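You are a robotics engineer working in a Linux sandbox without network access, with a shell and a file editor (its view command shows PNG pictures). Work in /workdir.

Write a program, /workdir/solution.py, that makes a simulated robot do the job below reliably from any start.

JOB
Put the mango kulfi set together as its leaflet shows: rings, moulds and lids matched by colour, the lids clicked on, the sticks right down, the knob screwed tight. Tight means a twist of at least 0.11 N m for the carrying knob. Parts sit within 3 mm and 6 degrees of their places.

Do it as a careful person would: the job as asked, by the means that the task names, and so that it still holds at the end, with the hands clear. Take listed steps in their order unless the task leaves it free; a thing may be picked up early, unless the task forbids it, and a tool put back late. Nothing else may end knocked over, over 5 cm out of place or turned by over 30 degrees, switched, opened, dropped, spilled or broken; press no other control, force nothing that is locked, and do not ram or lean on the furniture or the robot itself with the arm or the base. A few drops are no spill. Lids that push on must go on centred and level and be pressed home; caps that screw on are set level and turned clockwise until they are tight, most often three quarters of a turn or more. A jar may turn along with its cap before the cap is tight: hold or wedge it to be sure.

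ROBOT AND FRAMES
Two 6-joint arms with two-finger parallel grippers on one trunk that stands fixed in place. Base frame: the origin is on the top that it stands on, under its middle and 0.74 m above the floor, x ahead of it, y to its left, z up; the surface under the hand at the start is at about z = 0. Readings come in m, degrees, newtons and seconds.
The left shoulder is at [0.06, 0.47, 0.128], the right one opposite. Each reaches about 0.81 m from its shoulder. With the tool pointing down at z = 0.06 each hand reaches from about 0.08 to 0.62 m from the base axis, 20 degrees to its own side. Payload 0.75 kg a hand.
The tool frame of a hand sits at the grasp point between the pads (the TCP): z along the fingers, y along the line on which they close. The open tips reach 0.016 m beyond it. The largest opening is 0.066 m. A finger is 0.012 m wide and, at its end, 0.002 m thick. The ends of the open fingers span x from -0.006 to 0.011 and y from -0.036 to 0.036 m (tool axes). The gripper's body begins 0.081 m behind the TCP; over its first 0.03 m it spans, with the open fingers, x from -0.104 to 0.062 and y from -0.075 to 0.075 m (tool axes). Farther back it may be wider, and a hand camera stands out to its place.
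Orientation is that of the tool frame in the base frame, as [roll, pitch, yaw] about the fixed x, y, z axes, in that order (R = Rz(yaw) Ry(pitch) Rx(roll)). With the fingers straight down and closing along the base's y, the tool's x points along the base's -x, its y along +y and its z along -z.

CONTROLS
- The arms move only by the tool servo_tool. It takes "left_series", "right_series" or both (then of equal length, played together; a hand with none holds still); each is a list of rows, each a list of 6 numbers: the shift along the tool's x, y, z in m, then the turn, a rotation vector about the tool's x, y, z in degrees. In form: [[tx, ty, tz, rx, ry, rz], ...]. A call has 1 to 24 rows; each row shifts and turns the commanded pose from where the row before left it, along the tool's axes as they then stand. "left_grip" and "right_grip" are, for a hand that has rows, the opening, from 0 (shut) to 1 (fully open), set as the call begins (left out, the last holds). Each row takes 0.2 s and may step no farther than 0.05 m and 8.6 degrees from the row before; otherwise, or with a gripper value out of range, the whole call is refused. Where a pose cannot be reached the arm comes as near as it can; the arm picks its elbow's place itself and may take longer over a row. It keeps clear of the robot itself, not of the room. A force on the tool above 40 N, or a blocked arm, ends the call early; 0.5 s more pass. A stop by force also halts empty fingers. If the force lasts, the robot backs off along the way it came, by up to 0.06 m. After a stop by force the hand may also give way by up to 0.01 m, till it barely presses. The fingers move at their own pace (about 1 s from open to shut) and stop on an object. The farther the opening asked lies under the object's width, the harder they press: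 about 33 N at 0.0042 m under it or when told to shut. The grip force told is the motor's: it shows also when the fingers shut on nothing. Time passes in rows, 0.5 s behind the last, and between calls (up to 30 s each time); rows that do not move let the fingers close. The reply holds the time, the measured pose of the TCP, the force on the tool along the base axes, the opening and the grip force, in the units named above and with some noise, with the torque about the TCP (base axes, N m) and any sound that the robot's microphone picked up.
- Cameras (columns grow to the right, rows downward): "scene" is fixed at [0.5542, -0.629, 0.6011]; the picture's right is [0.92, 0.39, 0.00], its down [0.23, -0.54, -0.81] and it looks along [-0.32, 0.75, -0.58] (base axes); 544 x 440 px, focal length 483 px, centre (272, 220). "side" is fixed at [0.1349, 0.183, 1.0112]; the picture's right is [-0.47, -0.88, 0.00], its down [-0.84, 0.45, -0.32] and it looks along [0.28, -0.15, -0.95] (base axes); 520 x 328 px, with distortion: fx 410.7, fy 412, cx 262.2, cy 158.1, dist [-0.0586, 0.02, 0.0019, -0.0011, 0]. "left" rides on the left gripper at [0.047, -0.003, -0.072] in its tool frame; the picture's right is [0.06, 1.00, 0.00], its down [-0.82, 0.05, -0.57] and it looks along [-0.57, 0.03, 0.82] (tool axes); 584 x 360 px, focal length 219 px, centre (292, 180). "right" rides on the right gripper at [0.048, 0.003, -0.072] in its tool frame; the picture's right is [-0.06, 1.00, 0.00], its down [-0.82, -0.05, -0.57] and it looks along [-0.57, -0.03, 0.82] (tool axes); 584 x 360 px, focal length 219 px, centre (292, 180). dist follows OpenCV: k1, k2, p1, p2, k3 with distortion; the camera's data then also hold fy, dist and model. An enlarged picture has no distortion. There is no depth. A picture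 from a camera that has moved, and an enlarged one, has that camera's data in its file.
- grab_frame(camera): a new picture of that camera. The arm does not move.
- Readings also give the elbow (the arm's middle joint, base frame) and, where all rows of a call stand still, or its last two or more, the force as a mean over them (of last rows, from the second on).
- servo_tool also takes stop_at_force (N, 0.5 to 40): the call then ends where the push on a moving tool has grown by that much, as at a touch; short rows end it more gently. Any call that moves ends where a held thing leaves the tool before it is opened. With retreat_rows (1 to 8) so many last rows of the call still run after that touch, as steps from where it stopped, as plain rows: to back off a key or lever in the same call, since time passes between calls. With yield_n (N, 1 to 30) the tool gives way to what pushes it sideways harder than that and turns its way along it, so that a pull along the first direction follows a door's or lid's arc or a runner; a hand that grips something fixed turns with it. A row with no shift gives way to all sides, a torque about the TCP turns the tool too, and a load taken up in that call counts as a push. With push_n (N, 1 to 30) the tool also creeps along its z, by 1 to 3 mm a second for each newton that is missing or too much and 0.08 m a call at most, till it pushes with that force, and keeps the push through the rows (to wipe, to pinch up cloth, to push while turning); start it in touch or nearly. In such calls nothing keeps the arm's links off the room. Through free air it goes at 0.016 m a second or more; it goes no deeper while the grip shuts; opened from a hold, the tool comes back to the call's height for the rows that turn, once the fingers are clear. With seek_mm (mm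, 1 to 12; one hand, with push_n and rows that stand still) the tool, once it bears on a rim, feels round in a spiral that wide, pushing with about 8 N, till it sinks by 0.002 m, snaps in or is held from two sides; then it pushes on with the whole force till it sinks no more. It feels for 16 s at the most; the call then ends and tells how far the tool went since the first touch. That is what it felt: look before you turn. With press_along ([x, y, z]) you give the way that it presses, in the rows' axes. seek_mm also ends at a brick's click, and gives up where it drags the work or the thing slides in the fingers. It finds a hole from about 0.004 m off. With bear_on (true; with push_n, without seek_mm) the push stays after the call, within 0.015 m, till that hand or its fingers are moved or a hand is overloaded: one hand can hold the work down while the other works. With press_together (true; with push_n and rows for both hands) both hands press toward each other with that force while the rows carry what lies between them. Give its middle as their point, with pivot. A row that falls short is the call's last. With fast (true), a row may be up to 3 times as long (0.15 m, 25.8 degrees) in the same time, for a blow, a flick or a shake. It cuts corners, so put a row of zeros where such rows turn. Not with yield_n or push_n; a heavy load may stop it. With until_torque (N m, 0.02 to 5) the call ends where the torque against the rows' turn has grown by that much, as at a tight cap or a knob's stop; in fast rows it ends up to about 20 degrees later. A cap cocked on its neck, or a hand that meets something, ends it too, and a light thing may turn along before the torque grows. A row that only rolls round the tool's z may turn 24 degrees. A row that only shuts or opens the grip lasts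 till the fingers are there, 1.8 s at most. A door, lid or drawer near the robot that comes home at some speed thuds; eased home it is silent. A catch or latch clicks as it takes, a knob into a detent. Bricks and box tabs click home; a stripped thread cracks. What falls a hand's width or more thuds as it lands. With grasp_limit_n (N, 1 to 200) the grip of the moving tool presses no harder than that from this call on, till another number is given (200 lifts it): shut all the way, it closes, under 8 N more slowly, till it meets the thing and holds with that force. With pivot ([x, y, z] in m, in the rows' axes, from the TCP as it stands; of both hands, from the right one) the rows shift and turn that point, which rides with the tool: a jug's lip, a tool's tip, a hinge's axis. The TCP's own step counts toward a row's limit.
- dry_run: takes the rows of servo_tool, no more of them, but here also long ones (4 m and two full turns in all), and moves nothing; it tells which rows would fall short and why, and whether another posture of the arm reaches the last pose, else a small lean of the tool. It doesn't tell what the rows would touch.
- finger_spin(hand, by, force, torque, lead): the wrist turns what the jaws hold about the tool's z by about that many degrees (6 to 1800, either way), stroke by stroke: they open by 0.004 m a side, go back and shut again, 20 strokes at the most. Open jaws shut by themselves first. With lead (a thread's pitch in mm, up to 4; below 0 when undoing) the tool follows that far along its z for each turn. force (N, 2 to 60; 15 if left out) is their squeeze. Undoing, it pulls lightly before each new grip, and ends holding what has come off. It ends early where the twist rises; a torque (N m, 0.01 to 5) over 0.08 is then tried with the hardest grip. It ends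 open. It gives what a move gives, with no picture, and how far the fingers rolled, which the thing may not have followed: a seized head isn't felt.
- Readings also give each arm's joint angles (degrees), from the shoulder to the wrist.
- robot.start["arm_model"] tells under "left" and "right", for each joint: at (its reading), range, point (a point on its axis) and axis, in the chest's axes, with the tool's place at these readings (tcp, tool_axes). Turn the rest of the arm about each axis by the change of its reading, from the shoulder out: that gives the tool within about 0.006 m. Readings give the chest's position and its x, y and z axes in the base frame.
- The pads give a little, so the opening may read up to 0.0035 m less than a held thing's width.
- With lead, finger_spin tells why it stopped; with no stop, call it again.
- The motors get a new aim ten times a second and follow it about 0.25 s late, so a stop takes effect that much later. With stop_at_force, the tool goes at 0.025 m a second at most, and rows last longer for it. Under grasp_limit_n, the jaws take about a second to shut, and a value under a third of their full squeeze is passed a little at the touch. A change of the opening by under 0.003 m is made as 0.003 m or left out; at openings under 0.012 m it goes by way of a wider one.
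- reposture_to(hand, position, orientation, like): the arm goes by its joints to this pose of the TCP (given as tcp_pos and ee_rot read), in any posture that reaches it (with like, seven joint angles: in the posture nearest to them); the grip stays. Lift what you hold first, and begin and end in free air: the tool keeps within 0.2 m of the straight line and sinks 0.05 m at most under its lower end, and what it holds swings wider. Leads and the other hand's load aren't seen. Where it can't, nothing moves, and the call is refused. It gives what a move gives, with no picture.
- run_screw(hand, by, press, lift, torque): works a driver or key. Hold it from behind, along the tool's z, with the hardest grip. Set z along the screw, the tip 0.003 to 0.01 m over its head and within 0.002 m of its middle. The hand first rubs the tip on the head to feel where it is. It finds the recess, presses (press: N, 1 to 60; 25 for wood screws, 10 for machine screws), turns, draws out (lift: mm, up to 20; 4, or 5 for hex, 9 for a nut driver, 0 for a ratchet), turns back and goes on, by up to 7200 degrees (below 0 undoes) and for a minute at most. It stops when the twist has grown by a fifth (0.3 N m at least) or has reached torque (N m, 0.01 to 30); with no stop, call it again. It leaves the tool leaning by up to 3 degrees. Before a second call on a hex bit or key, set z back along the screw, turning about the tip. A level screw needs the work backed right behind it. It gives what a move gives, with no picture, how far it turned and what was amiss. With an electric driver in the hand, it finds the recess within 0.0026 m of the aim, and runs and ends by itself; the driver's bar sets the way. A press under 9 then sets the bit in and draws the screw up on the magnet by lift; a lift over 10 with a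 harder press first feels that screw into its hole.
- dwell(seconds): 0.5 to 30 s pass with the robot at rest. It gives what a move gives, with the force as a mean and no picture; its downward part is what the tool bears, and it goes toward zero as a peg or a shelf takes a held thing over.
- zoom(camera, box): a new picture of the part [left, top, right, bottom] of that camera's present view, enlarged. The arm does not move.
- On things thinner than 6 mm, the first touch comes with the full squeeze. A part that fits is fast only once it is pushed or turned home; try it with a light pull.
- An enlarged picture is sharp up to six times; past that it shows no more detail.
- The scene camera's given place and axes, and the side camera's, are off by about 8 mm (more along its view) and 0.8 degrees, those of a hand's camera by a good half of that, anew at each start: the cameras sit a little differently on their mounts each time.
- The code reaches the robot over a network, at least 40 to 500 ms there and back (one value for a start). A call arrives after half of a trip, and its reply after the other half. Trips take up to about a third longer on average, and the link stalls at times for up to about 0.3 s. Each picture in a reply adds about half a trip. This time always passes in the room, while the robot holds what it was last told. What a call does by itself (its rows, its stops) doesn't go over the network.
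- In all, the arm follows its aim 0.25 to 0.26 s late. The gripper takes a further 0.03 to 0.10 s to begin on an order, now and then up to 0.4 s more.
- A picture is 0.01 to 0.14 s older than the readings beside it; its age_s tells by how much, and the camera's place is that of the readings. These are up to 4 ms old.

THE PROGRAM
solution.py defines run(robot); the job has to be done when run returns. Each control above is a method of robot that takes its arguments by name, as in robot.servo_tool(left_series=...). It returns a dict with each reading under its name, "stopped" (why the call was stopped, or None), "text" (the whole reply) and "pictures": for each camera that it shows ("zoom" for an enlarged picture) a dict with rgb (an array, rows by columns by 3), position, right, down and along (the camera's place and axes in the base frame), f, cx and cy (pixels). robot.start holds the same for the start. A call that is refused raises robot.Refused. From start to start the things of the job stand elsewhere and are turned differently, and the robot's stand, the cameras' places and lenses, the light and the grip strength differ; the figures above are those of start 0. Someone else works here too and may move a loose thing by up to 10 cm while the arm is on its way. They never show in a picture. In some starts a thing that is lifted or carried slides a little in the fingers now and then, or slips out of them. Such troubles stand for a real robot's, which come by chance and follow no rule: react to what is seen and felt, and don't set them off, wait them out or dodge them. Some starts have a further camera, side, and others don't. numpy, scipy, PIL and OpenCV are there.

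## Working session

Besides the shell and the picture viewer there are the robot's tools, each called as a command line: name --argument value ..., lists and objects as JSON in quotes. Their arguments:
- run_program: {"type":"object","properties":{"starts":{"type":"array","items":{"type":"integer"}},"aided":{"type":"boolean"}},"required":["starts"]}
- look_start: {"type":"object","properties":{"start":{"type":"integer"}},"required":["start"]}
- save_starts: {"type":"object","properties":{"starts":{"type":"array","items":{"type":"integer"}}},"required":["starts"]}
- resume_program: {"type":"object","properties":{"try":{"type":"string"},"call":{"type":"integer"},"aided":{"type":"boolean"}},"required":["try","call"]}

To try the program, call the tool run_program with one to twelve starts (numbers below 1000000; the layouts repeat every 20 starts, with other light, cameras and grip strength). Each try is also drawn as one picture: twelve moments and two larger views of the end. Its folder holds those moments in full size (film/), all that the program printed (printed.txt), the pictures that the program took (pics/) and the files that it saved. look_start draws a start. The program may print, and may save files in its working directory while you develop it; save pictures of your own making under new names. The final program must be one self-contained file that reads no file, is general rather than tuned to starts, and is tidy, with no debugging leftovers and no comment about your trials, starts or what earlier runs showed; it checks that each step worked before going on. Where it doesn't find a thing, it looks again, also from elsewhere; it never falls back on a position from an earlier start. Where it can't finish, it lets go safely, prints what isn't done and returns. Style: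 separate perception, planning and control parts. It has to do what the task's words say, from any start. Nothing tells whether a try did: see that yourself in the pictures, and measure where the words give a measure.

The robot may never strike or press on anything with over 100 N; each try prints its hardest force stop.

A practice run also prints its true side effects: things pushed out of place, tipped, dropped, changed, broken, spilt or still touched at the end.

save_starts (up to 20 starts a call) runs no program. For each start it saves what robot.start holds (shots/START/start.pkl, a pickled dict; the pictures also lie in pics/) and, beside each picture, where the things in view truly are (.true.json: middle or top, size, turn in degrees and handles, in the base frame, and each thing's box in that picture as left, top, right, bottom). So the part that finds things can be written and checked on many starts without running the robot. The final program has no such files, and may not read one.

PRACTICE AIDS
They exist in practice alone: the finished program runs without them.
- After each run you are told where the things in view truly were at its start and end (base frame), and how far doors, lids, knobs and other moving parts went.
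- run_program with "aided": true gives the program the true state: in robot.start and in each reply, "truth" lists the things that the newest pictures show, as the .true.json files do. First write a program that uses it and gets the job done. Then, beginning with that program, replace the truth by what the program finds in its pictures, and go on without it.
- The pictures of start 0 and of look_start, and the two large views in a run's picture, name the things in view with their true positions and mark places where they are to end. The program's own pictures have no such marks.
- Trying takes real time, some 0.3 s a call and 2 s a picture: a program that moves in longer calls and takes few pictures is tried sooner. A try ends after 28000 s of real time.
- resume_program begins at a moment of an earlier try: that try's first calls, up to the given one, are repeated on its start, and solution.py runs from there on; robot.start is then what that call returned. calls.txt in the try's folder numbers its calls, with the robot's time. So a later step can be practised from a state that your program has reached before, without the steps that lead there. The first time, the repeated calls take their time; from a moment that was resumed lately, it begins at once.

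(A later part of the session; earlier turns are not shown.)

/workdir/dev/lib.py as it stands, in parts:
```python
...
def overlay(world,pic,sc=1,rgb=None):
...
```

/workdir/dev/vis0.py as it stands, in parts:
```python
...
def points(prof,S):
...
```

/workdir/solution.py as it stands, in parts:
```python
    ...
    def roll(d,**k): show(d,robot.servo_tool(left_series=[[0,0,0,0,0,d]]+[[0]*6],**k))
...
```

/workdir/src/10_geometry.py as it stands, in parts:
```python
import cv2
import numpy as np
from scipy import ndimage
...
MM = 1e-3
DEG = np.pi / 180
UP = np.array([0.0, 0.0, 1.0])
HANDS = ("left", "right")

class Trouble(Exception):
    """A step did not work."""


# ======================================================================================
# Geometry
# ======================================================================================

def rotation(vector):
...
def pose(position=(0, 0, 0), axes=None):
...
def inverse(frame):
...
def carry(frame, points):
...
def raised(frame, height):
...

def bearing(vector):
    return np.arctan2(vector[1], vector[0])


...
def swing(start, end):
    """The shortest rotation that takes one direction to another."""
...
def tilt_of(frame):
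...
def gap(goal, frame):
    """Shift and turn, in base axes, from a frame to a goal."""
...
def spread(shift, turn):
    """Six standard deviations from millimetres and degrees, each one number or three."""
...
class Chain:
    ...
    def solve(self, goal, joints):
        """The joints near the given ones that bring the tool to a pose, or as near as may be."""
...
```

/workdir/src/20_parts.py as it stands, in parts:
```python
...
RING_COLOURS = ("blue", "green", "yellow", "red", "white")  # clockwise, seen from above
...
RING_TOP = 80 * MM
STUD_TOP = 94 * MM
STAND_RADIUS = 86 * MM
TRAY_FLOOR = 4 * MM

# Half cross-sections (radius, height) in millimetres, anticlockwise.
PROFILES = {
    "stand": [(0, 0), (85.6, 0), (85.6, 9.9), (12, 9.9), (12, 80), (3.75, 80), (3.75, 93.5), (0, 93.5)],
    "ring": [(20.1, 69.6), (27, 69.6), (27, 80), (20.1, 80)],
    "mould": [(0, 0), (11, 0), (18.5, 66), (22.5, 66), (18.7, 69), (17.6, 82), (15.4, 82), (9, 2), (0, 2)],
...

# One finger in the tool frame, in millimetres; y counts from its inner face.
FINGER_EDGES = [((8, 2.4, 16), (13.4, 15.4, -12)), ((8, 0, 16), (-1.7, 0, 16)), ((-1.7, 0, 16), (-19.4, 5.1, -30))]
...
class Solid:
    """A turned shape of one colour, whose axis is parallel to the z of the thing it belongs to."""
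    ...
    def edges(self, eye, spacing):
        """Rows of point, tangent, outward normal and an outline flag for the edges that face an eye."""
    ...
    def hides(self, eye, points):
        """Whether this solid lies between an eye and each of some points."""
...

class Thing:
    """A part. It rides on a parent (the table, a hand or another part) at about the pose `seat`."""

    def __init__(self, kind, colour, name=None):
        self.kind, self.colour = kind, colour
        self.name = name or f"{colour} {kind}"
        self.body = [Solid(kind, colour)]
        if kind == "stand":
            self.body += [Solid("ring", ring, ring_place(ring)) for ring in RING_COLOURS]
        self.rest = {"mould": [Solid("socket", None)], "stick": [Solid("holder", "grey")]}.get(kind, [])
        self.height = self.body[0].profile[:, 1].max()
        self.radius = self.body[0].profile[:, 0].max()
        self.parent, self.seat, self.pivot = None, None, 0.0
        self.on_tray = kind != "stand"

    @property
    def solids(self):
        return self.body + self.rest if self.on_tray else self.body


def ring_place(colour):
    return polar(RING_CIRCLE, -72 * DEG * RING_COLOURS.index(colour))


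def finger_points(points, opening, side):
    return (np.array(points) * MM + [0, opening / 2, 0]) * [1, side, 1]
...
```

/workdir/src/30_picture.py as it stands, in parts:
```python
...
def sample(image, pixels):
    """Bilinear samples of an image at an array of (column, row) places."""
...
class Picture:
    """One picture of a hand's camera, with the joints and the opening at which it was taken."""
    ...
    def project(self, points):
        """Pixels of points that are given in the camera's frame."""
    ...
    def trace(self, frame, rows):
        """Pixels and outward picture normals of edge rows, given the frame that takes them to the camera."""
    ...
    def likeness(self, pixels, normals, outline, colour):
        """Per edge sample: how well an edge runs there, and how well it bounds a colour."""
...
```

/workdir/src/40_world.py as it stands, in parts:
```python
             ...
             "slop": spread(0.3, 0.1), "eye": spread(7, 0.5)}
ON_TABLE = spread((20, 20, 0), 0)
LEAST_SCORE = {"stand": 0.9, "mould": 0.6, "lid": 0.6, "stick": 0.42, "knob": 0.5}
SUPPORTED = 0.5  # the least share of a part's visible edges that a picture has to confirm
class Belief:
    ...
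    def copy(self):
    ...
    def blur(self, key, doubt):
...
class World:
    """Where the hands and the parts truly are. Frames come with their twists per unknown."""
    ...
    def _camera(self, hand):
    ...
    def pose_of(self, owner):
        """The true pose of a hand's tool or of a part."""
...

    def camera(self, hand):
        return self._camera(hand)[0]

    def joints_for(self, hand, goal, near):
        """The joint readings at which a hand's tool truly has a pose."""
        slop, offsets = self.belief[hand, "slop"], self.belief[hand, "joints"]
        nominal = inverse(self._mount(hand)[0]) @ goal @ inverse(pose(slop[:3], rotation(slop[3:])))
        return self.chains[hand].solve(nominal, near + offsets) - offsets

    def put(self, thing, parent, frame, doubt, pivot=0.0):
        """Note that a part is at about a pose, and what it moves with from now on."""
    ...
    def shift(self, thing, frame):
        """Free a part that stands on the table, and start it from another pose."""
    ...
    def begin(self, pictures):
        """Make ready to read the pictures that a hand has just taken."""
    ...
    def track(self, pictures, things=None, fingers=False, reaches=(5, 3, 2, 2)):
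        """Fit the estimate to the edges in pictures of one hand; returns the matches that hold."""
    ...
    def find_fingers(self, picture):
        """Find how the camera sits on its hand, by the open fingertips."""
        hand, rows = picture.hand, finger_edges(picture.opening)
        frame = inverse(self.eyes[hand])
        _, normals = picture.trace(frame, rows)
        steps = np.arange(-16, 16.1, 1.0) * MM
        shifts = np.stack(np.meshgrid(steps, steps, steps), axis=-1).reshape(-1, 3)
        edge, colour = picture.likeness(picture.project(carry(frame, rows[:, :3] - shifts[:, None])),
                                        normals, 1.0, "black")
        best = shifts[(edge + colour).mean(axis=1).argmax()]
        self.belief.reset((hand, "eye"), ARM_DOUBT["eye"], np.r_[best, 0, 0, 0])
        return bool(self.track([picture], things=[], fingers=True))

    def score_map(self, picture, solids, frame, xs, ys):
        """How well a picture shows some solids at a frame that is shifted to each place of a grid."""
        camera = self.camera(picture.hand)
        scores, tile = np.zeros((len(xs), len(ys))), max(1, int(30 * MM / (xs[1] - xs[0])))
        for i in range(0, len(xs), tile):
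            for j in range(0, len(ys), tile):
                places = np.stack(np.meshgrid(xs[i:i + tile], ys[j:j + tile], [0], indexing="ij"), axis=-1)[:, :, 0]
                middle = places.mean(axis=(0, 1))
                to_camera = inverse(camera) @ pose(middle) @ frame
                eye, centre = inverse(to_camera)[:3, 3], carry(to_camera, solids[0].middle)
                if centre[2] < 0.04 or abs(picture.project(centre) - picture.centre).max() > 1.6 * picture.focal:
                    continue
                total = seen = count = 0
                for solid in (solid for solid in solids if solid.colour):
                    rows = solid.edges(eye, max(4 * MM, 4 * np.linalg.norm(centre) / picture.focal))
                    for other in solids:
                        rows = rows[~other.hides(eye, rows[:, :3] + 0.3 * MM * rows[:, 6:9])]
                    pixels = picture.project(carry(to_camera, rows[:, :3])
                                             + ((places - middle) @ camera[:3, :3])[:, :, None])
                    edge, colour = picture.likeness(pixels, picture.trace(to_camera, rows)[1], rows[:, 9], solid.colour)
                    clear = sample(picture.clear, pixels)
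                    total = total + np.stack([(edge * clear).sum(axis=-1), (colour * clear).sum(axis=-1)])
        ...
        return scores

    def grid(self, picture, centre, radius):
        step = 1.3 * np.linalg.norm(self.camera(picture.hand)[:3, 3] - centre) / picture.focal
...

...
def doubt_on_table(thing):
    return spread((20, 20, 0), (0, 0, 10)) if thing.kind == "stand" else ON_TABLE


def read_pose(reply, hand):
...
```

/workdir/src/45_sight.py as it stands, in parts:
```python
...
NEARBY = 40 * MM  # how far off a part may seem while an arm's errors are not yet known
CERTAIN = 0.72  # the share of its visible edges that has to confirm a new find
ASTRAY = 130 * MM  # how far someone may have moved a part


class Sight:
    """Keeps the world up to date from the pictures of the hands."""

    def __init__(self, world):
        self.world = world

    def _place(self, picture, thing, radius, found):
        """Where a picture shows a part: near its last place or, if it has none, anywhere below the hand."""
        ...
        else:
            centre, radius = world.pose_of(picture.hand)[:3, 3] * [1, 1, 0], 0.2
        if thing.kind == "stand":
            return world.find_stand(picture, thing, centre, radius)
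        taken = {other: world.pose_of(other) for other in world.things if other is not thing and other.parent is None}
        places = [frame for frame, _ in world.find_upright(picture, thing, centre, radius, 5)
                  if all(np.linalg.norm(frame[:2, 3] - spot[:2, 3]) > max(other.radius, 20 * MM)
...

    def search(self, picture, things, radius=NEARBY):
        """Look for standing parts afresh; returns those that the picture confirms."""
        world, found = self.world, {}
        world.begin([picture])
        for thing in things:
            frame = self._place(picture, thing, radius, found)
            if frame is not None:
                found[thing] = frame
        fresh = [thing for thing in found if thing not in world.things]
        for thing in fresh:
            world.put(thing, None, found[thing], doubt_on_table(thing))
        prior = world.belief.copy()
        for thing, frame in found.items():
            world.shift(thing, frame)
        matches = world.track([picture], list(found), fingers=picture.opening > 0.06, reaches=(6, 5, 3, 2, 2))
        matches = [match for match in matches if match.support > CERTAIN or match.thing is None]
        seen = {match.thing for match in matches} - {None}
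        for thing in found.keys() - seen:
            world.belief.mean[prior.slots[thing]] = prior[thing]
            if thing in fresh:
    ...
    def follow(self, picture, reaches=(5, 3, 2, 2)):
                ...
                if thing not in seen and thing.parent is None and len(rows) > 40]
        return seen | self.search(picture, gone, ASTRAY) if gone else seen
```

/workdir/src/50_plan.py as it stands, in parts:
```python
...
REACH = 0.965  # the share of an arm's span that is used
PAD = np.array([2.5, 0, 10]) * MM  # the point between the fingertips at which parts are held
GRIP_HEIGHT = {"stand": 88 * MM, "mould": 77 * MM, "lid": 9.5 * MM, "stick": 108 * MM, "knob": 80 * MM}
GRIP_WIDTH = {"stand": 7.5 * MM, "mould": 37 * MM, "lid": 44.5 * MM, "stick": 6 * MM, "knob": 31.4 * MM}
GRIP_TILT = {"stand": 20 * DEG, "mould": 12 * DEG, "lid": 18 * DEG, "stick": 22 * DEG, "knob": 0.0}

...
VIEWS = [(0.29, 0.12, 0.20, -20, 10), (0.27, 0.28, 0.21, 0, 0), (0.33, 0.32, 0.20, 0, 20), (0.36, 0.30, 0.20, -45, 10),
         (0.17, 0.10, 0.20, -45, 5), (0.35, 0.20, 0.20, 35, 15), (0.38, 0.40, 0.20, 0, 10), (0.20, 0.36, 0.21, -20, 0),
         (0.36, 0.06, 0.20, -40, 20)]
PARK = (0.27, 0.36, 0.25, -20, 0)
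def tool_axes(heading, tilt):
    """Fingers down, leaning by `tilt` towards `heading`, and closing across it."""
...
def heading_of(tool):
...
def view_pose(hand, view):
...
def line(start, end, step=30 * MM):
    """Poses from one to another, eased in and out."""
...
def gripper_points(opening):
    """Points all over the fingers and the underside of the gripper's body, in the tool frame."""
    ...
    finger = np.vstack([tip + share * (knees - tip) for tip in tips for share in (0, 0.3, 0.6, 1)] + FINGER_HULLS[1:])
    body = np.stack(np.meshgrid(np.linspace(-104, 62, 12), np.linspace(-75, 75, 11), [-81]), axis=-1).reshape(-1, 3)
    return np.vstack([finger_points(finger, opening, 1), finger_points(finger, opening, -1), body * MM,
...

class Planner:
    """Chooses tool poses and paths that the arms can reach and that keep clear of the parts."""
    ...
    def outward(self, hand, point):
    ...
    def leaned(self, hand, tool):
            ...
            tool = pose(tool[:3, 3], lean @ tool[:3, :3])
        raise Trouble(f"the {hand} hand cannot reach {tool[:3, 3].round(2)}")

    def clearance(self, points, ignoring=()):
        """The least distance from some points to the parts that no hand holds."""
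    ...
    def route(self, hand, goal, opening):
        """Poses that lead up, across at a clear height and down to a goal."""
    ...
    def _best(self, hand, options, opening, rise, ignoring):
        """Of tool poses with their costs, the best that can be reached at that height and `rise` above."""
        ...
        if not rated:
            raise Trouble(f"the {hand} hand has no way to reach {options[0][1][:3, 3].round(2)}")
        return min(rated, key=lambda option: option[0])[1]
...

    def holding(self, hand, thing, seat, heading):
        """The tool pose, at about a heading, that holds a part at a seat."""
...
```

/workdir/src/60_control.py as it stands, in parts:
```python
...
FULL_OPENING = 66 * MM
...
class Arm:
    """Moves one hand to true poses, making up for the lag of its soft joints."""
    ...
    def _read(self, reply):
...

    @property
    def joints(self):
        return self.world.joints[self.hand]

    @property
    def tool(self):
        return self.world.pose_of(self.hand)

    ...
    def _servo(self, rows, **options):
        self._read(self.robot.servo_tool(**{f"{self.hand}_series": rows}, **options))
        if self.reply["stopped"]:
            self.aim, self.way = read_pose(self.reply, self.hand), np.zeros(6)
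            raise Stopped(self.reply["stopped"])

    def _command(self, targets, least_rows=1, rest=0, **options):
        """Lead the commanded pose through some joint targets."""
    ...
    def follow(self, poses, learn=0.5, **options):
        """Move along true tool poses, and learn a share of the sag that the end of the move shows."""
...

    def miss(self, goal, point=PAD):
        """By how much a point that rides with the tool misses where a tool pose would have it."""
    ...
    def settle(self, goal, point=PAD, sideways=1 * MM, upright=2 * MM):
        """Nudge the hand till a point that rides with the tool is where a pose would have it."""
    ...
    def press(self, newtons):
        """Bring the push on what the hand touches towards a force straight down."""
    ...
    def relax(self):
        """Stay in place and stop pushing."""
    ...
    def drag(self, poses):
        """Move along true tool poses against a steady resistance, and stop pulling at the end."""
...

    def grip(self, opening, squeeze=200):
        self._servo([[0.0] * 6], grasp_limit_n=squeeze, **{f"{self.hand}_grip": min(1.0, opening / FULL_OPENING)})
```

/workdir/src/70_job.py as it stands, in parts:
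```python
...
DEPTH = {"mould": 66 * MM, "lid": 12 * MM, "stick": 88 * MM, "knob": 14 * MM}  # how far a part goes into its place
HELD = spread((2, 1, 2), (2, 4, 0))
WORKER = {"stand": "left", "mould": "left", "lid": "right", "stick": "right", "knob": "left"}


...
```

```bash
cd /workdir && cp -r src src_proto && python3 - <<'E'
import re
p='src/40_world.py'; s=open(p).read()
old=s[s.index("    def score_map("):s.index("    def grid(")]
new='''    def scores(self, picture, solids, frame, shifts):
        """How well a picture shows some solids at a frame that is moved by each of some small shifts."""
        camera = self.camera(picture.hand)
        to_camera = inverse(camera) @ frame
        eye, centre = inverse(to_camera)[:3, 3], carry(to_camera, solids[0].middle)
        if centre[2] < 0.04 or abs(picture.project(centre) - picture.centre).max() > 1.6 * picture.focal:
            return np.zeros(shifts.shape[:-1])
        total = seen = count = 0
        for solid in (solid for solid in solids if solid.colour):
            rows = solid.edges(eye, max(4 * MM, 4 * np.linalg.norm(centre) / picture.focal))
            for other in solids:
                rows = rows[~other.hides(eye, rows[:, :3] + 0.3 * MM * rows[:, 6:9])]
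            pixels = picture.project(carry(to_camera, rows[:, :3]) + (shifts @ camera[:3, :3])[..., None, :])
            edge, colour = picture.likeness(pixels, picture.trace(to_camera, rows)[1], rows[:, 9], solid.colour)
            clear = sample(picture.clear, pixels)
            total = total + np.stack([(edge * clear).sum(axis=-1), (colour * clear).sum(axis=-1)])
            seen, count = seen + clear.sum(axis=-1), count + len(rows)
        means = np.maximum(total / np.maximum(seen, 0.75 * count + 1), 0)
        return np.sqrt(means[0] * means[1])

    def score_map(self, picture, solids, frame, xs, ys):
        """The scores of some solids at a frame that is shifted to each place of a grid on the table."""
        scores, tile = np.zeros((len(xs), len(ys))), max(1, int(30 * MM / (xs[1] - xs[0])))
        for i in range(0, len(xs), tile):
            for j in range(0, len(ys), tile):
                places = lattice(xs[i:i + tile], ys[j:j + tile], [0])[:, :, 0]
                middle = places.mean(axis=(0, 1))
                scores[i:i + tile, j:j + tile] = self.scores(picture, solids, pose(middle) @ frame, places - middle)
        return scores

    def find_held(self, picture, thing):
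        """The pose at which a picture shows a held part, which may have slid and turned between the fingers."""
        tool, frame = self.pose_of(picture.hand), self.pose_of(thing)
        pad, steps = carry(tool, PAD), np.arange(-16, 17) * MM
        shifts = lattice(steps, [0], steps).reshape(-1, 3) @ tool[:3, :3].T
        options = []
        for degrees in range(-30, 31, 2):
            turned = pose(pad, rotation(degrees * DEG * tool[:3, 1])) @ pose(-pad) @ frame
            scores = self.scores(picture, thing.body, turned, shifts) \\
                * (1 - 0.01 * np.linalg.norm(shifts, axis=1) / MM - 0.005 * abs(degrees))
            options.append((scores.max(), pose(shifts[scores.argmax()]) @ turned))
        return max(options, key=lambda option: option[0])[1]

'''
s=s.replace(old,new)
s=s.replace('''    def camera(self, hand):
        return self._camera(hand)[0]
''','''    def camera(self, hand):
        return self._camera(hand)[0]

    def camera_of(self, picture):
        """Where an earlier picture was taken, by what is known now."""
        present, self.joints[picture.hand] = self.joints[picture.hand], picture.joints
        camera, self.joints[picture.hand] = self.camera(picture.hand), present
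        return camera
''')
s=s.replace('''        shifts = np.stack(np.meshgrid(steps, steps, steps), axis=-1).reshape(-1, 3)''','''        shifts = lattice(steps, steps, steps).reshape(-1, 3)''')
s=s.replace('''    return spread((20, 20, 0), (0, 0, 10)) if thing.kind == "stand" else ON_TABLE
''','''    if thing.kind == "stand":
        return spread((20, 20, 0), (0, 0, 10))
    return spread((20, 20, 0), 0) if thing.on_tray else spread((20, 20, 3), (2, 2, 0))
''')
s=s.replace('ON_TABLE = spread((20, 20, 0), 0)\n','HELD = spread((2, 1, 2), (2, 4, 0))\nSEATED = spread((1.5, 1.5, 3), (2, 2, 0))\n')
open(p,'w').write(s)

p='src/10_geometry.py'; s=open(p).read()
s=s.replace('''def bearing(vector):''','''def lattice(xs, ys, zs):
    return np.stack(np.meshgrid(xs, ys, zs, indexing="ij"), axis=-1)


def bearing(vector):''')
open(p,'w').write(s)

p='src/20_parts.py'; s=open(p).read()
s=s.replace('''TRAY_FLOOR = 4 * MM
''','''TRAY_FLOOR = 4 * MM
SEAT_HEIGHT = {"mould": 14 * MM, "lid": 70 * MM, "stick": 4 * MM, "knob": 81.3 * MM}  # over the host's underside
DEPTH = {"mould": 66 * MM, "lid": 12 * MM, "stick": 88 * MM, "knob": 12.2 * MM}  # how far a part goes into its place
THREAD = 7.1 * MM  # how far the knob goes down from resting on the stud to being tight
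PITCH = 1.25 * MM
''')
s=s.replace('STUD_TOP = 94 * MM\n','')
s=s.replace('''# One finger in the tool frame''','''PAD = np.array([2.5, 0, 10]) * MM  # the point between the fingertips at which parts are held

# One finger in the tool frame''')
old=s[s.index("class Thing:"):s.index("def ring_place")]
new='''class Thing:
    """A part. It belongs at `home` on its host; it now rides on a parent (table, hand or part) at about `seat`."""

    def __init__(self, kind, colour, host=None):
        self.kind, self.colour, self.name = kind, colour, f"{colour} {kind}"
        self.host, self.home = host, SEAT_HEIGHT.get(kind, 0) * UP + (ring_place(colour) if kind == "mould" else 0)
        self.body = [Solid(kind, colour)]
        if kind == "stand":
            self.body += [Solid("ring", ring, ring_place(ring)) for ring in RING_COLOURS]
        self.rest = {"mould": [Solid("socket", None)], "stick": [Solid("holder", "grey")]}.get(kind, [])
        self.height = self.body[0].profile[:, 1].max()
        self.radius = self.body[0].profile[:, 0].max()
        self.parent, self.seat, self.pivot = None, None, 0.0
        self.on_tray = kind != "stand"  # still as it was laid out

    @property
    def solids(self):
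        return self.body + self.rest if self.on_tray else self.body

    @property
    def in_set(self):
        return self.kind == "stand" or isinstance(self.parent, Thing)


'''
s=s.replace(old,new)
open(p,'w').write(s)

p='src/45_sight.py'; s=open(p).read()
s=s.replace('''    def __init__(self, world):
        self.world = world
''','''    def __init__(self, world):
        self.world = world
        self.bare = np.zeros(TABLE.shape[:2], bool)  # the cells of TABLE that have nothing on them but the stand
''')
s=s.replace('''ASTRAY = 130 * MM  # how far someone may have moved a part
''','''ASTRAY = 130 * MM  # how far someone may have moved a part
CELL = 2 * MM
TABLE = lattice(np.arange(0, 0.6, CELL), np.arange(-0.3, 0.3, CELL), [0])[:, :, 0]
''')
s=s.replace('''        prior = world.belief.copy()
        for thing, frame in found.items():
            world.shift(thing, frame)
''','''        for thing, frame in found.items():
            if np.linalg.norm(gap(frame, world.pose_of(thing))[:3]) > NEARBY:
                thing.on_tray = False
        prior = world.belief.copy()
        for thing, frame in found.items():
            world.shift(thing, frame)
''') if False else s
s=s.replace('''        world.begin([picture])
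        matches = world.track([picture], fingers=picture.opening > 0.06, reaches=reaches)
''','''        world.begin([picture])
        for thing in world.things:
            if thing.parent == picture.hand:
                world.put(thing, thing.parent, world.find_held(picture, thing), HELD, thing.pivot)
        matches = world.track([picture], fingers=picture.opening > 0.06, reaches=reaches)
''')
s+='''

    def map_table(self, pictures, stand):
        """Note where pictures show the bare table, and that there is nothing else under the stand."""
        for picture in pictures:
            pixels = picture.project(carry(inverse(self.world.camera_of(picture)), TABLE))
            self.bare |= sample(picture.colours["wood"] * picture.clear, pixels) > 0.4
        self.bare |= np.linalg.norm(TABLE - self.world.pose_of(stand)[:3, 3], axis=-1) < STAND_RADIUS + 4 * MM
'''
s=s.replace('else seen\n\n\n','else seen\n\n')
open(p,'w').write(s)

p='src/50_plan.py'; s=open(p).read()
s=s.replace('PAD = np.array([2.5, 0, 10]) * MM  # the point between the fingertips at which parts are held\n','')
s=s.replace('''"mould": 77 * MM''','''"mould": 78 * MM''')
s=s.replace('''    body = np.stack(np.meshgrid(np.linspace(-104, 62, 12), np.linspace(-75, 75, 11), [-81]), axis=-1).reshape(-1, 3)''','''    body = lattice(np.linspace(-104, 62, 12), np.linspace(-75, 75, 11), [-81]).reshape(-1, 3)''')
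s=s.replace('''class Planner:''','''class OutOfReach(Trouble):
    """An arm is too short."""


class Planner:''')
s=s.replace('raise Trouble(f"the {hand} hand cannot','raise OutOfReach(f"the {hand} hand cannot').replace('raise Trouble(f"the {hand} hand has no way','raise OutOfReach(f"the {hand} hand has no way')
old=s[s.index("    def holding("):]
new='''    def holding(self, hand, thing, point, like):
        """The tool pose, turned as little as may be from another, that holds a part upright at a point."""
        held = inverse(self.world.pose_of(hand)) @ self.world.pose_of(thing)
        axes = swing(like[:3, :3] @ held[:3, 2], UP) @ like[:3, :3]
        return pose(point - axes @ held[:3, 3], axes)

    def placing(self, hand, thing, point, opening, rise):
        """The best tool pose that holds a part upright at a point of its host."""
        options = [(abs(turn) / 10, self.holding(hand, thing, point, pose(axes=tool_axes(
            self.outward(hand, point) + turn * DEG, GRIP_TILT[thing.kind])))) for turn in range(-45, 46, 15)]
        ignoring = [other for other in self.world.things if other.kind == "stand" or thing.host in (other, other.parent)]
        return self._best(hand, options, opening, rise, ignoring)

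    def stretch(self, points):
        """How far the arm that is worse off has to reach out to each of some points."""
        return np.max([np.linalg.norm((points - chain.shoulder)[..., :2], axis=-1)
                       for chain in self.world.chains.values()], axis=0)

    def slide_path(self, bare, start):
        """Places along which to slide the stand to bare table where both hands can work over it."""
        room = ndimage.distance_transform_edt(~ndimage.binary_opening(~bare, iterations=2)) * CELL
        lack = np.maximum(STAND_RADIUS + 15 * MM - room, 0)
        cost = 5 * lack + np.maximum(self.stretch(TABLE) - 0.49, 0) + 2 * np.maximum(0.18 - TABLE[..., 0], 0)
        spot = TABLE[np.unravel_index(cost.argmin(), cost.shape)]
        path = []
        for share in np.arange(1, 8) / 8:
            place = start + share * (spot - start)
            row = abs(TABLE[:, 0, 0] - place[0]).argmin()
            path.append(TABLE[row, (5 * lack[row] + abs(TABLE[row, :, 1] - place[1])).argmin()])
        return path + [spot]
'''
s=s.replace(old,new)
open(p,'w').write(s)

p='src/60_control.py'; s=open(p).read()
s=s.replace('''        self._read(self.robot.servo_tool(**{f"{self.hand}_series": rows}, **options))
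''','''        try:
            self._read(self.robot.servo_tool(**{f"{self.hand}_series": rows}, **options))
        except self.robot.Refused as refusal:
            self.aim = read_pose(self.reply, self.hand)
            raise Trouble(f"a move was refused: {refusal}")
''')
s=s.replace('''    @property
    def sound(self):''','''    @property
    def twist(self):
        """The torque against a clockwise roll of a hand that points down."""
        return self.reply[f"{self.hand}_ft_torque"][2]

    @property
    def sound(self):''')
s=s.replace('''    def miss(self, goal''','''    def feel(self, goal, newtons):
        """Go straight to a pose, or till the hand meets something; tells whether it got there."""
        try:
            self.follow(line(self.tool, goal, 6 * MM), learn=0, stop_at_force=newtons)
        except Stopped:
            return False
        return True

    def miss(self, goal''')
s=s.replace('''    def grip(self, opening''','''    def roll(self, angle, step=24 * DEG, **options):
        """Roll the last joint to an angle; towards smaller ones the hand turns clockwise, seen from above."""
        turn = self.chain.solve(self.aim, self.joints)[5] - angle
        count = int(abs(turn) / step) + 1
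        rows = [[0.0] * 5 + [float(turn / count / DEG)]] * count + [[0.0] * 6] * 2
        self.aim = self.aim @ pose(axes=rotation(turn * UP))
        for first in range(0, len(rows), 24):
            self._servo(rows[first:first + 24], **options)

    def grip(self, opening''')
open(p,'w').write(s.rstrip()+'\n')
E
cat > src/70_skills.py <<'E'


# ======================================================================================
# Skills: what the hands do, checked by sight and touch
# ======================================================================================

HOVER = 20 * MM
STROKE = 150 * DEG  # how far the wrist rolls to either side when it turns the knob
TWIST = 0.2  # N m; well over what makes the knob tight, and well under what turns the stand


class Skills:
    """The single actions of the job. Each raises Trouble where it has not worked."""

    def __init__(self, robot):
        self.world = World(robot.start)
        self.sight, self.planner = Sight(self.world), Planner(self.world)
        self.arms = {hand: Arm(robot, self.world, hand) for hand in HANDS}
        self.stand, self.busy = Thing("stand", "steel"), None
        for hand, arm in self.arms.items():
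            self.world.find_fingers(Picture(robot.start["pictures"][hand], hand, arm.joints, arm.opening))

    # ---- moving and looking

    def load(self, arm):
        return next((thing for thing in self.world.things if thing.parent == arm.hand), None)

    def travel(self, arm, goal):
        arm.follow(self.planner.route(arm.hand, goal, arm.opening))

    def park(self, arm):
        self.travel(arm, view_pose(arm.hand, PARK))

    def use(self, hand):
        """The arm for the next moves; the other one gets out of its way."""
        if self.busy != hand:
            self.park(self.arms[other_hand(hand)])
            self.busy = hand
        return self.arms[hand]

    def survey(self, hand, things):
        """Look over one half of the table till the parts are found and the arm's errors are known."""
        arm, pictures = self.use(hand), []
        for view in VIEWS:
            self.travel(arm, view_pose(hand, view))
            pictures.append(arm.picture())
            self.sight.search(pictures[-1], things)
            missing = [thing.name for thing in things if thing not in self.world.things]
            if len(pictures) >= 5 and not missing:
                return self.sight.map_table(pictures, self.stand)
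        raise Trouble(f"not found: {', '.join(missing)}")

    def find(self, arm, thing):
        """Look for a part that is not where it was, from the viewpoints that are nearest to that place first."""
        last = self.world.pose_of(thing)[:2, 3]
        for view in sorted((view_pose(arm.hand, view) for view in VIEWS), key=lambda v: np.linalg.norm(v[:2, 3] - last)):
            self.travel(arm, view)
            if self.sight.search(arm.picture(), [thing], ASTRAY):
                return
        raise Trouble(f"the {thing.name} is nowhere to be seen")

    def inspect(self, arm, thing):
        """Refit a part that the hand has just let go, from more than one place if need be."""
        start = arm.tool
        for turn in (0, 30, -30):
            if turn:
                self.travel(arm, pose(start[:3, 3] + 15 * MM * UP, rotation(turn * DEG * UP) @ start[:3, :3]))
            if thing in self.sight.follow(arm.picture()):
                return
        raise Trouble(f"the {thing.name} is not where it was put")

    # ---- taking

    def check_grip(self, arm, thing):
        if not -3.5 * MM < arm.opening - GRIP_WIDTH[thing.kind] + 1 * MM < 3 * MM:
            raise Trouble(f"the {thing.name} is not held as it should be")

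    def approach(self, arm, thing, opening):
        """Get over a part and see it there; returns the tool pose at which to grip it."""
        world = self.world
        rise = thing.height - GRIP_HEIGHT[thing.kind] + HOVER
        for _ in range(6):
            before = world.pose_of(thing)
            self.travel(arm, raised(self.planner.grasp(arm.hand, thing, opening, rise), rise))
            world.belief.blur(thing, doubt_on_table(thing) / 10)
            if thing not in self.sight.follow(arm.picture()):
                self.find(arm, thing)
            elif np.linalg.norm(gap(before, world.pose_of(thing))[:3]) < 8 * MM:
                grasp = self.planner.grasp(arm.hand, thing, opening, rise)
                arm.follow(line(arm.tool, raised(grasp, rise - 8 * MM)))
                return grasp
        raise Trouble(f"the {thing.name} cannot be made out")

    def grip(self, arm, thing):
        """Close the fingers on a standing part."""
        opening = GRIP_WIDTH[thing.kind] + 15 * MM
        grasp = self.approach(arm, thing, opening)
        arm.grip(opening)
        arm.follow(line(arm.tool, grasp, 6 * MM), stop_at_force=15)
        arm.settle(grasp, sideways=1.5 * MM, upright=1.5 * MM)
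        arm.grip(0, SQUEEZE.get(thing.kind, 200))
        self.check_grip(arm, thing)

    def pick_up(self, arm, thing):
        self.grip(arm, thing)
        frame = self.world.pose_of(thing)
        axes = swing(UP, frame[:3, 2]) @ rotation(heading_of(arm.tool) * UP)
        self.world.put(thing, arm.hand, pose(frame[:3, 3], axes), HELD, GRIP_HEIGHT[thing.kind])
        thing.on_tray = False
        arm.follow(line(arm.tool, raised(arm.tool, 40 * MM), 10 * MM))
        self.check_grip(arm, thing)

    def slide_stand(self, arm):
        """Slide the stand, by its stud, to where both hands reach over it."""
        world = self.world
        self.grip(arm, self.stand)
        self.sight.map_table([], self.stand)
        frame, start = world.pose_of(self.stand), arm.tool
        try:
            arm.drag([pose(place - frame[:3, 3]) @ start for place in self.planner.slide_path(self.sight.bare, frame[:3, 3])])
        finally:
            moved = pose((arm.tool - start)[:3, 3] * [1, 1, 0]) @ frame
            world.put(self.stand, None, moved, doubt_on_table(self.stand))
        self.withdraw(arm, 70 * MM)
        if not self.sight.search(arm.picture(), [self.stand]):
            self.find(arm, self.stand)

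    # ---- placing

    def home_of(self, thing, height=0.0):
        return carry(self.world.pose_of(thing.host), thing.home) + height * UP

    def offset(self, thing):
        """How far a part is from its place: sideways, upwards and in tilt."""
        frame = self.world.pose_of(thing)
        miss = carry(frame, thing.height / 2 * UP) - carry(self.world.pose_of(thing.host), thing.home + thing.height / 2 * UP)
        return np.hypot(*miss[:2]), miss[2], tilt_of(frame)

    def aim(self, arm, thing):
        """Hold a part over its place, and see how the two lie to each other."""
        world, height = self.world, DEPTH[thing.kind] + 12 * MM
        for _ in range(6):
            hover = raised(self.planner.placing(arm.hand, thing, self.home_of(thing), arm.opening, height), height)
            self.travel(arm, hover)
            self.check_grip(arm, thing)
            world.belief.blur(self.stand, spread((1, 1, 0), (0, 0, 1)))
            seen = self.sight.follow(arm.picture())
            if thing not in seen:
                raise Trouble(f"the {thing.name} cannot be made out in the fingers")
            change = gap(self.planner.holding(arm.hand, thing, self.home_of(thing, height), hover), hover)
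            if not any(other.in_set for other in seen):
                self.find(arm, self.stand)
            elif np.linalg.norm(change[:3]) < 8 * MM and np.linalg.norm(change[3:]) < 4 * DEG:
                return
        raise Trouble(f"the {thing.name} cannot be brought over its place")

    def lower(self, arm, thing, rest=0.0):
        """Lower a held part into its place, where it comes to rest at a height over its seat."""
        tip = (inverse(arm.tool) @ self.world.pose_of(thing))[:3, 3]
        above, down = (self.planner.holding(arm.hand, thing, self.home_of(thing, height), arm.tool)
                       for height in (DEPTH[thing.kind] + 3 * MM, max(rest - 2 * MM, 0)))
        arm.follow(line(arm.tool, above, 4 * MM))
        arm.settle(above, tip)
        arm.feel(down, 15)
        self.check_grip(arm, thing)
        if self.offset(thing)[1] > rest + 2.5 * MM:
            arm.press(8)
        if self.offset(thing)[1] > rest + 3.5 * MM:
            raise Trouble(f"the {thing.name} does not go in")

    def snap(self, arm):
        """Press a lid harder and harder till it clicks."""
        for newtons in (12, 20, 26, 30, 33, 35):
            arm.press(newtons)
            if "snap" in arm.sound:
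                return True
        return False

    def withdraw(self, arm, height=45 * MM):
        """Let go and take the hand straight up."""
        arm.relax()
        arm.grip(arm.opening + 14 * MM)
        arm.follow(line(arm.tool, raised(arm.tool, height), 12 * MM))
        arm.grip(FULL_OPENING)

    def put_in(self, arm, thing):
        """Put a held mould, lid or stick in its place, and see that it sits there."""
        self.aim(arm, thing)
        self.lower(arm, thing, 1.7 * MM if thing.kind == "lid" else 0.0)
        if thing.kind == "stick":
            arm.press(10)
        clicked = thing.kind == "lid" and self.snap(arm)
        self.world.put(thing, thing.host, self.world.pose_of(thing.host) @ pose(thing.home), SEATED, thing.height / 2)
        self.withdraw(arm)
        self.inspect(arm, thing)
        sideways, height, tilt = self.offset(thing)
        if sideways > 3 * MM or tilt > 5 * DEG or height > (0.8 * MM if thing.kind == "lid" and not clicked else 2.5 * MM):
            raise Trouble(f"the {thing.name} does not sit right")

    # ---- screwing

    def stroke(self, arm, knob):
        """Turn the held knob as far as the wrist goes, let go and look; tells whether it has resisted."""
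        last_turn = self.offset(knob)[1] < 1.6 * PITCH
        arm.press(7)
        try:
            arm.roll(-STROKE, 6 * DEG if last_turn else 24 * DEG, until_torque=TWIST)
            resisted = arm.twist > TWIST
        except Stopped as stop:
            if "torque" not in str(stop):
                raise
            resisted = True
        self.world.put(knob, self.stand, pose(self.world.pose_of(knob)[:3, 3]), SEATED, knob.height / 2)
        arm.relax()
        arm.grip(FULL_OPENING)
        self.world.belief.blur(self.stand, spread((1, 1, 0), (0, 0, 3)))
        if knob not in self.sight.follow(arm.picture()):
            raise Trouble("the knob is not on the stud")
        return resisted

    def regrip(self, arm, knob, angle):
        """Roll the open hand back, and shut it on the knob again."""
        arm.roll(angle)
        head = carry(self.world.pose_of(knob), GRIP_HEIGHT["knob"] * UP)
        grasp = pose(head, tool_axes(heading_of(arm.tool), 0)) @ pose(-PAD * [0, 1, 1])
        arm.settle(grasp, sideways=1.5 * MM)
        arm.grip(0)
        self.check_grip(arm, knob)

    def screw_on(self, arm, knob):
        """Set the held knob on the stud and turn it till it is tight."""
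        self.aim(arm, knob)
        self.lower(arm, knob, THREAD)
        for count in range(16):
            resisted = self.stroke(arm, knob)
            height = self.offset(knob)[1]
            if resisted and height < PITCH:
                return self.withdraw(arm, 50 * MM)
            if height > THREAD - PITCH and (resisted or count >= 3):
                self.regrip(arm, knob, -STROKE)
                arm.roll(STROKE)
                raise Trouble("the knob has not taken the thread")
            self.regrip(arm, knob, STROKE)
        raise Trouble("the knob does not get tight")

    # ---- after trouble

    def back_off(self, arm):
        """Get clear, and note where the part that was held has gone."""
        thing = self.load(arm)
        if thing and arm.opening > GRIP_WIDTH[thing.kind] - 4.5 * MM:
            arm.relax()
            return arm.follow(line(arm.tool, raised(arm.tool, 30 * MM), 10 * MM))
        if thing:
            below = self.world.pose_of(thing)[:3, 3] * [1, 1, 0] + TRAY_FLOOR * UP
            self.world.put(thing, None, pose(below), doubt_on_table(thing))
        self.withdraw(arm)
E
rm src/70_job.py; cat > src/80_job.py <<'E'


# ======================================================================================
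# The job
# ======================================================================================

WORKER = {"mould": "left", "lid": "right", "stick": "right", "knob": "left"}
ATTEMPTS = 6
WORKABLE = 0.515  # how far from either shoulder the stand may be


class Job:
    """The leaflet's steps in their order, each tried till it has worked."""

    def __init__(self, robot):
        self.skills = Skills(robot)
        self.world, self.stand = self.skills.world, self.skills.stand
        self.moulds = [Thing("mould", colour, self.stand) for colour in RING_COLOURS]
        self.lids = [Thing("lid", mould.colour, mould) for mould in self.moulds]
        self.sticks = [Thing("stick", "bamboo") for _ in self.moulds]
        self.knob = Thing("knob", "black", self.stand)
        self.parts, self.done = self.moulds + self.lids + self.sticks + [self.knob], []

    def place_of(self, thing):
        return self.world.pose_of(thing)[:3, 3]

    def survey(self, hand):
        self.skills.survey(hand, [self.stand] + [thing for thing in self.parts if WORKER[thing.kind] == hand])

    def bring_stand(self):
        """Have the nearer free hand slide the stand to where both can work over it."""
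        skills = self.skills
        free = [hand for hand, arm in skills.arms.items() if not skills.load(arm)]
        skills.slide_stand(skills.use(min(free, key=lambda hand: np.linalg.norm(
            self.place_of(self.stand) - self.world.chains[hand].shoulder))))

    def fit(self, thing):
        """Put a part in its place, whatever gets in the way."""
        skills = self.skills
        for _ in range(ATTEMPTS):
            try:
                if skills.planner.stretch(self.place_of(self.stand)) > WORKABLE:
                    self.bring_stand()
                arm = skills.use(WORKER[thing.kind])
                if skills.load(arm) is not thing:
                    skills.pick_up(arm, thing)
                (skills.screw_on if thing is self.knob else skills.put_in)(arm, thing)
                return self.done.append(thing)
            except Trouble as trouble:
                print(f"{thing.name}: {trouble}")
                skills.back_off(skills.arms[skills.busy])
        raise Trouble(f"the {thing.name} could not be put in its place")

    def farthest(self, things):
        """Of some parts, the one whose place is farthest from the arm, which has to reach over the others."""
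        return max(things, key=lambda thing: np.linalg.norm(
            self.skills.home_of(thing) - self.world.chains[WORKER[thing.kind]].shoulder))

    def fit_next(self, things):
        self.fit(self.farthest([thing for thing in things if thing not in self.done]))

    def fit_next_stick(self):
        stick = max((stick for stick in self.sticks if stick not in self.done), key=lambda s: self.place_of(s)[1])
        taken = [thing.host for thing in self.done if thing.kind == "stick"]
        stick.host = self.farthest([lid for lid in self.lids if lid.host not in taken]).host
        self.fit(stick)

    def steps(self):
        return [partial(self.survey, hand) for hand in HANDS] \
            + [partial(self.fit_next, self.moulds)] * 5 + [partial(self.fit_next, self.lids)] * 5 \
            + [self.fit_next_stick] * 5 + [partial(self.fit, self.knob)]

    def finish(self):
        for arm in self.skills.arms.values():
            self.skills.park(arm)
        missing = [thing.name for thing in self.parts if thing not in self.done]
        print(f"Not done: {', '.join(missing)}." if missing else "The set is put together.")


def run(robot):
    job = Job(robot)
    try:
        for step in job.steps():
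            step()
    except Trouble as trouble:
        print(f"Giving up: {trouble}")
    job.finish()
E
python3 - <<'E'
p='/workdir/src/10_geometry.py'; s=open(p).read()
s=s.replace('import cv2\n','from functools import partial\n\nimport cv2\n',1)
s=s.replace('''class Trouble(Exception):
    """A step did not work."""
''','''class Trouble(Exception):
    """A step did not work."""


def other_hand(hand):
    return HANDS[1 - HANDS.index(hand)]
''')
open(p,'w').write(s)
p='/workdir/src/50_plan.py'; s=open(p).read()
s=s.replace('''GRIP_TILT =''','''SQUEEZE = {"mould": 18}  # N, for parts that give in a full grip
GRIP_TILT =''')
s=s.replace('"mould": 37 * MM, "lid": 44.5 * MM','"mould": 36 * MM, "lid": 44.5 * MM')
open(p,'w').write(s)
E
grep -h "mould held" runs/0*/out.txt | head -20
cat > build.sh <<'E'
#!/bin/bash
cd /workdir; cat src/00_doc.txt src/[1-9]*.py > solution.py; python3 -m py_compile solution.py && rm -rf __pycache__; wc -l solution.py
E
chmod +x build.sh; cat > src/00_doc.txt <<'E'
"""Puts the mango kulfi set together: moulds into their rings, lids on, sticks in, knob screwed tight.

The arms' readings are some millimetres and degrees off, so the hands' cameras keep one joint estimate of the
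arms' errors and of every part's pose, by fitting the parts' outlines to the edges in their pictures. The stand
is first slid to where both hands reach over it; the left hand then fits the moulds and the knob, and the right
hand the lids and the sticks.
"""
E
cat > dev/harness.py <<'E'
"dev: runs src with logging, overlays and checkpoints."
import glob,sys,pickle,json,time,os,traceback
from lib import *
import lib
class Spy:
    def __init__(s,robot,n=0): s.r=robot; s.start=robot.start; s.n=n; s.Refused=robot.Refused; s.log=[]
    def __getattr__(s,name):
        if name.startswith('__'): raise AttributeError(name)
        f=getattr(s.r,name)
        def call(**k):
            r=f(**k); s.n+=1
            s.log.append((s.n,name,k,{a:b for a,b in r.items() if a!='pictures'}))
            extra=[l for l in r['text'].split('\n') if not l.startswith(('clock','left_','right_','chest','left joints','right joints','stops so far'))]
            if name!='grab_frame' and extra: print(f'   [{s.n}] >>',' | '.join(extra))
            return r
        return call
def fmt(x): return '['+' '.join(f'{v:.1f}' for v in np.ravel(x))+']'
def instrument(spy):
    os.makedirs('ov',exist_ok=True)
    def wrap(cls,name,post,pre=None):
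        if not hasattr(cls,name): return
        f=getattr(cls,name)
        def g(self,*a,**k):
            p=pre(self,*a,**k) if pre else None; t=time.time()
            try: out=f(self,*a,**k)
            except Trouble as e:
                if cls is not lib.Arm: print(f'   [{spy.n}] !! {name}: {e}')
                raise
            m=post(self,out,p,*a,**k)
            if m is not None: print(f'   [{spy.n}] {name}',m, f'({time.time()-t:.0f}s)' if cls is lib.Sight and time.time()-t>1.5 else '')
            return out
        setattr(cls,name,g)
    def looked(self,out,p,picture,*a,**k):
        w=self.world; cv2.imwrite(f'ov/{spy.n:03d}.jpg',overlay(w,picture,2)[...,::-1])
        held=[f' held {fmt(gap(inverse(w.pose_of(t.parent))@w.pose_of(t),h)*np.r_[[1e3]*3,[1/DEG]*3])}' for t,h in p.items()]
        return picture.hand[0]+' '+(','.join(sorted(t.name[:2]+t.kind[:3] for t in out)) if isinstance(out,set) else str(out))+''.join(held)
    def before(self,picture,*a,**k): w=self.world; return {t:inverse(w.pose_of(t.parent))@w.pose_of(t) for t in w.things if t.parent==picture.hand}
    for name in ('search','follow','search_fallen'): wrap(lib.Sight,name,looked,before)
    wrap(lib.Arm,'settle',lambda s,o,p,goal,point=PAD,*a,**k: f'{spy.n-p[0]}x {fmt(p[1]/MM)}->{fmt(s.miss(goal,point)/MM)}' if spy.n>p[0] else None,lambda s,goal,point=PAD,*a,**k:(spy.n,s.miss(goal,point)))
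    wrap(lib.Arm,'press',lambda s,o,p,n: f'{n} F{fmt(s.force)} z{s.tool[2,3]/MM:.1f}')
    def off(s,t): a=s.offset(t); return f'{t.name} off {a[0]/MM:.1f} z {a[1]/MM:.1f} tilt {a[2]/DEG:.1f}'
    S=lib.Skills
    wrap(S,'grip',lambda s,o,p,arm,t,*a: f'{t.name} at {fmt(s.world.pose_of(t)[:3,3]/MM)} open {arm.opening/MM:.1f} head {heading_of(arm.tool)/DEG:.0f} tilt {180-tilt_of(arm.tool)/DEG:.0f} clear {s.planner.clearance(carry(arm.tool,gripper_points(arm.opening+.015)),[t])/MM:.0f}')
    wrap(S,'lower',lambda s,o,p,arm,t,*a: off(s,t)+f' F{fmt(arm.force)}')
    wrap(S,'inspect',lambda s,o,p,arm,t: off(s,t))
    wrap(S,'stroke',lambda s,o,p,arm,t: off(s,t)+f' resisted {o} yaw {bearing(s.world.pose_of(s.stand)[:3,0])/DEG:.1f}')
    wrap(S,'slide_stand',lambda s,o,p,arm: f'{fmt(s.world.pose_of(s.stand)[:3,3]/MM)} stretch {s.planner.stretch(s.world.pose_of(s.stand)[:3,3]):.3f}')
    for name in ('find','back_off','survey','aim','put_in','pick_up','screw_on'): wrap(S,name,lambda *a,**k: None)
def save(job,spy,k):
    arms=job.skills.arms.values()
    for a in arms: a.robot=None; a.reply={x:y for x,y in a.reply.items() if x!='pictures'}
    pickle.dump((job,k),open(f'ck_{spy.n:03d}.pkl','wb'))
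    for a in arms: a.robot=spy
def run(robot,resume=None,last=99,after=None):
    np.set_printoptions(precision=4,suppress=True,linewidth=170)
    k0=0; spy=Spy(robot); old=sys.stdout; sys.stdout=open('out.txt','w',buffering=1)
    instrument(spy)
    if resume:
        job,k0=pickle.load(open('/workdir/runs/'+resume,'rb')); spy.n=int(resume.split('_')[-1][:-4])
        for a in job.skills.arms.values(): a.robot=spy
    else: job=Job(spy)
    try:
        for k,step in enumerate(job.steps()):
            if k<k0 or k>last: continue
            t=time.time(); step(); print(f'== step {k} done at call {spy.n}, {time.time()-t:.0f}s'); save(job,spy,k+1)
        if after: after(job,spy)
        elif last==99: job.finish()
    except Exception:
        traceback.print_exc(file=sys.stdout)
        try: save(job,spy,k)
        except Exception: pass
    pickle.dump(spy.log,open('log.pkl','wb'))
    sys.stdout=old
E
cat > dev/full.py <<'E'
import sys; sys.path.insert(0,'/workdir/dev')
import harness
def run(robot): harness.run(robot)
E
cp dev/full.py solution.py; python3 -c "
import sys; sys.path.insert(0,'dev'); import harness"; python3 -m pyflakes --version; df -h /workdir | tail -1; du -sh runs
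```

```text
white mould held 0.0343 15.1 [ 2.7859 -1.4239 -0.662 ] [ 2.89 -1.62 -0.38]
red mould held 0.0343 15.7 [ 0.9119 -0.8391 -0.6614] [ 3.62 -1.48 -0.56]
blue mould held 0.0385 15.7 [-0.2989  1.2351  0.2988] [-2.54  1.36  0.37]
yellow mould held 0.0339 14.9 [-2.5823  0.0921 -4.5994] [ 0.56 -0.35 -1.43]
green mould held 0.0423 16.5 [2.8013 0.1993 5.2641] [ 0.2  -0.07  2.44]
/dev/vda        252G  1.9G   80G   3% /
487M	runs
python3.13: No module named pyflakes
```

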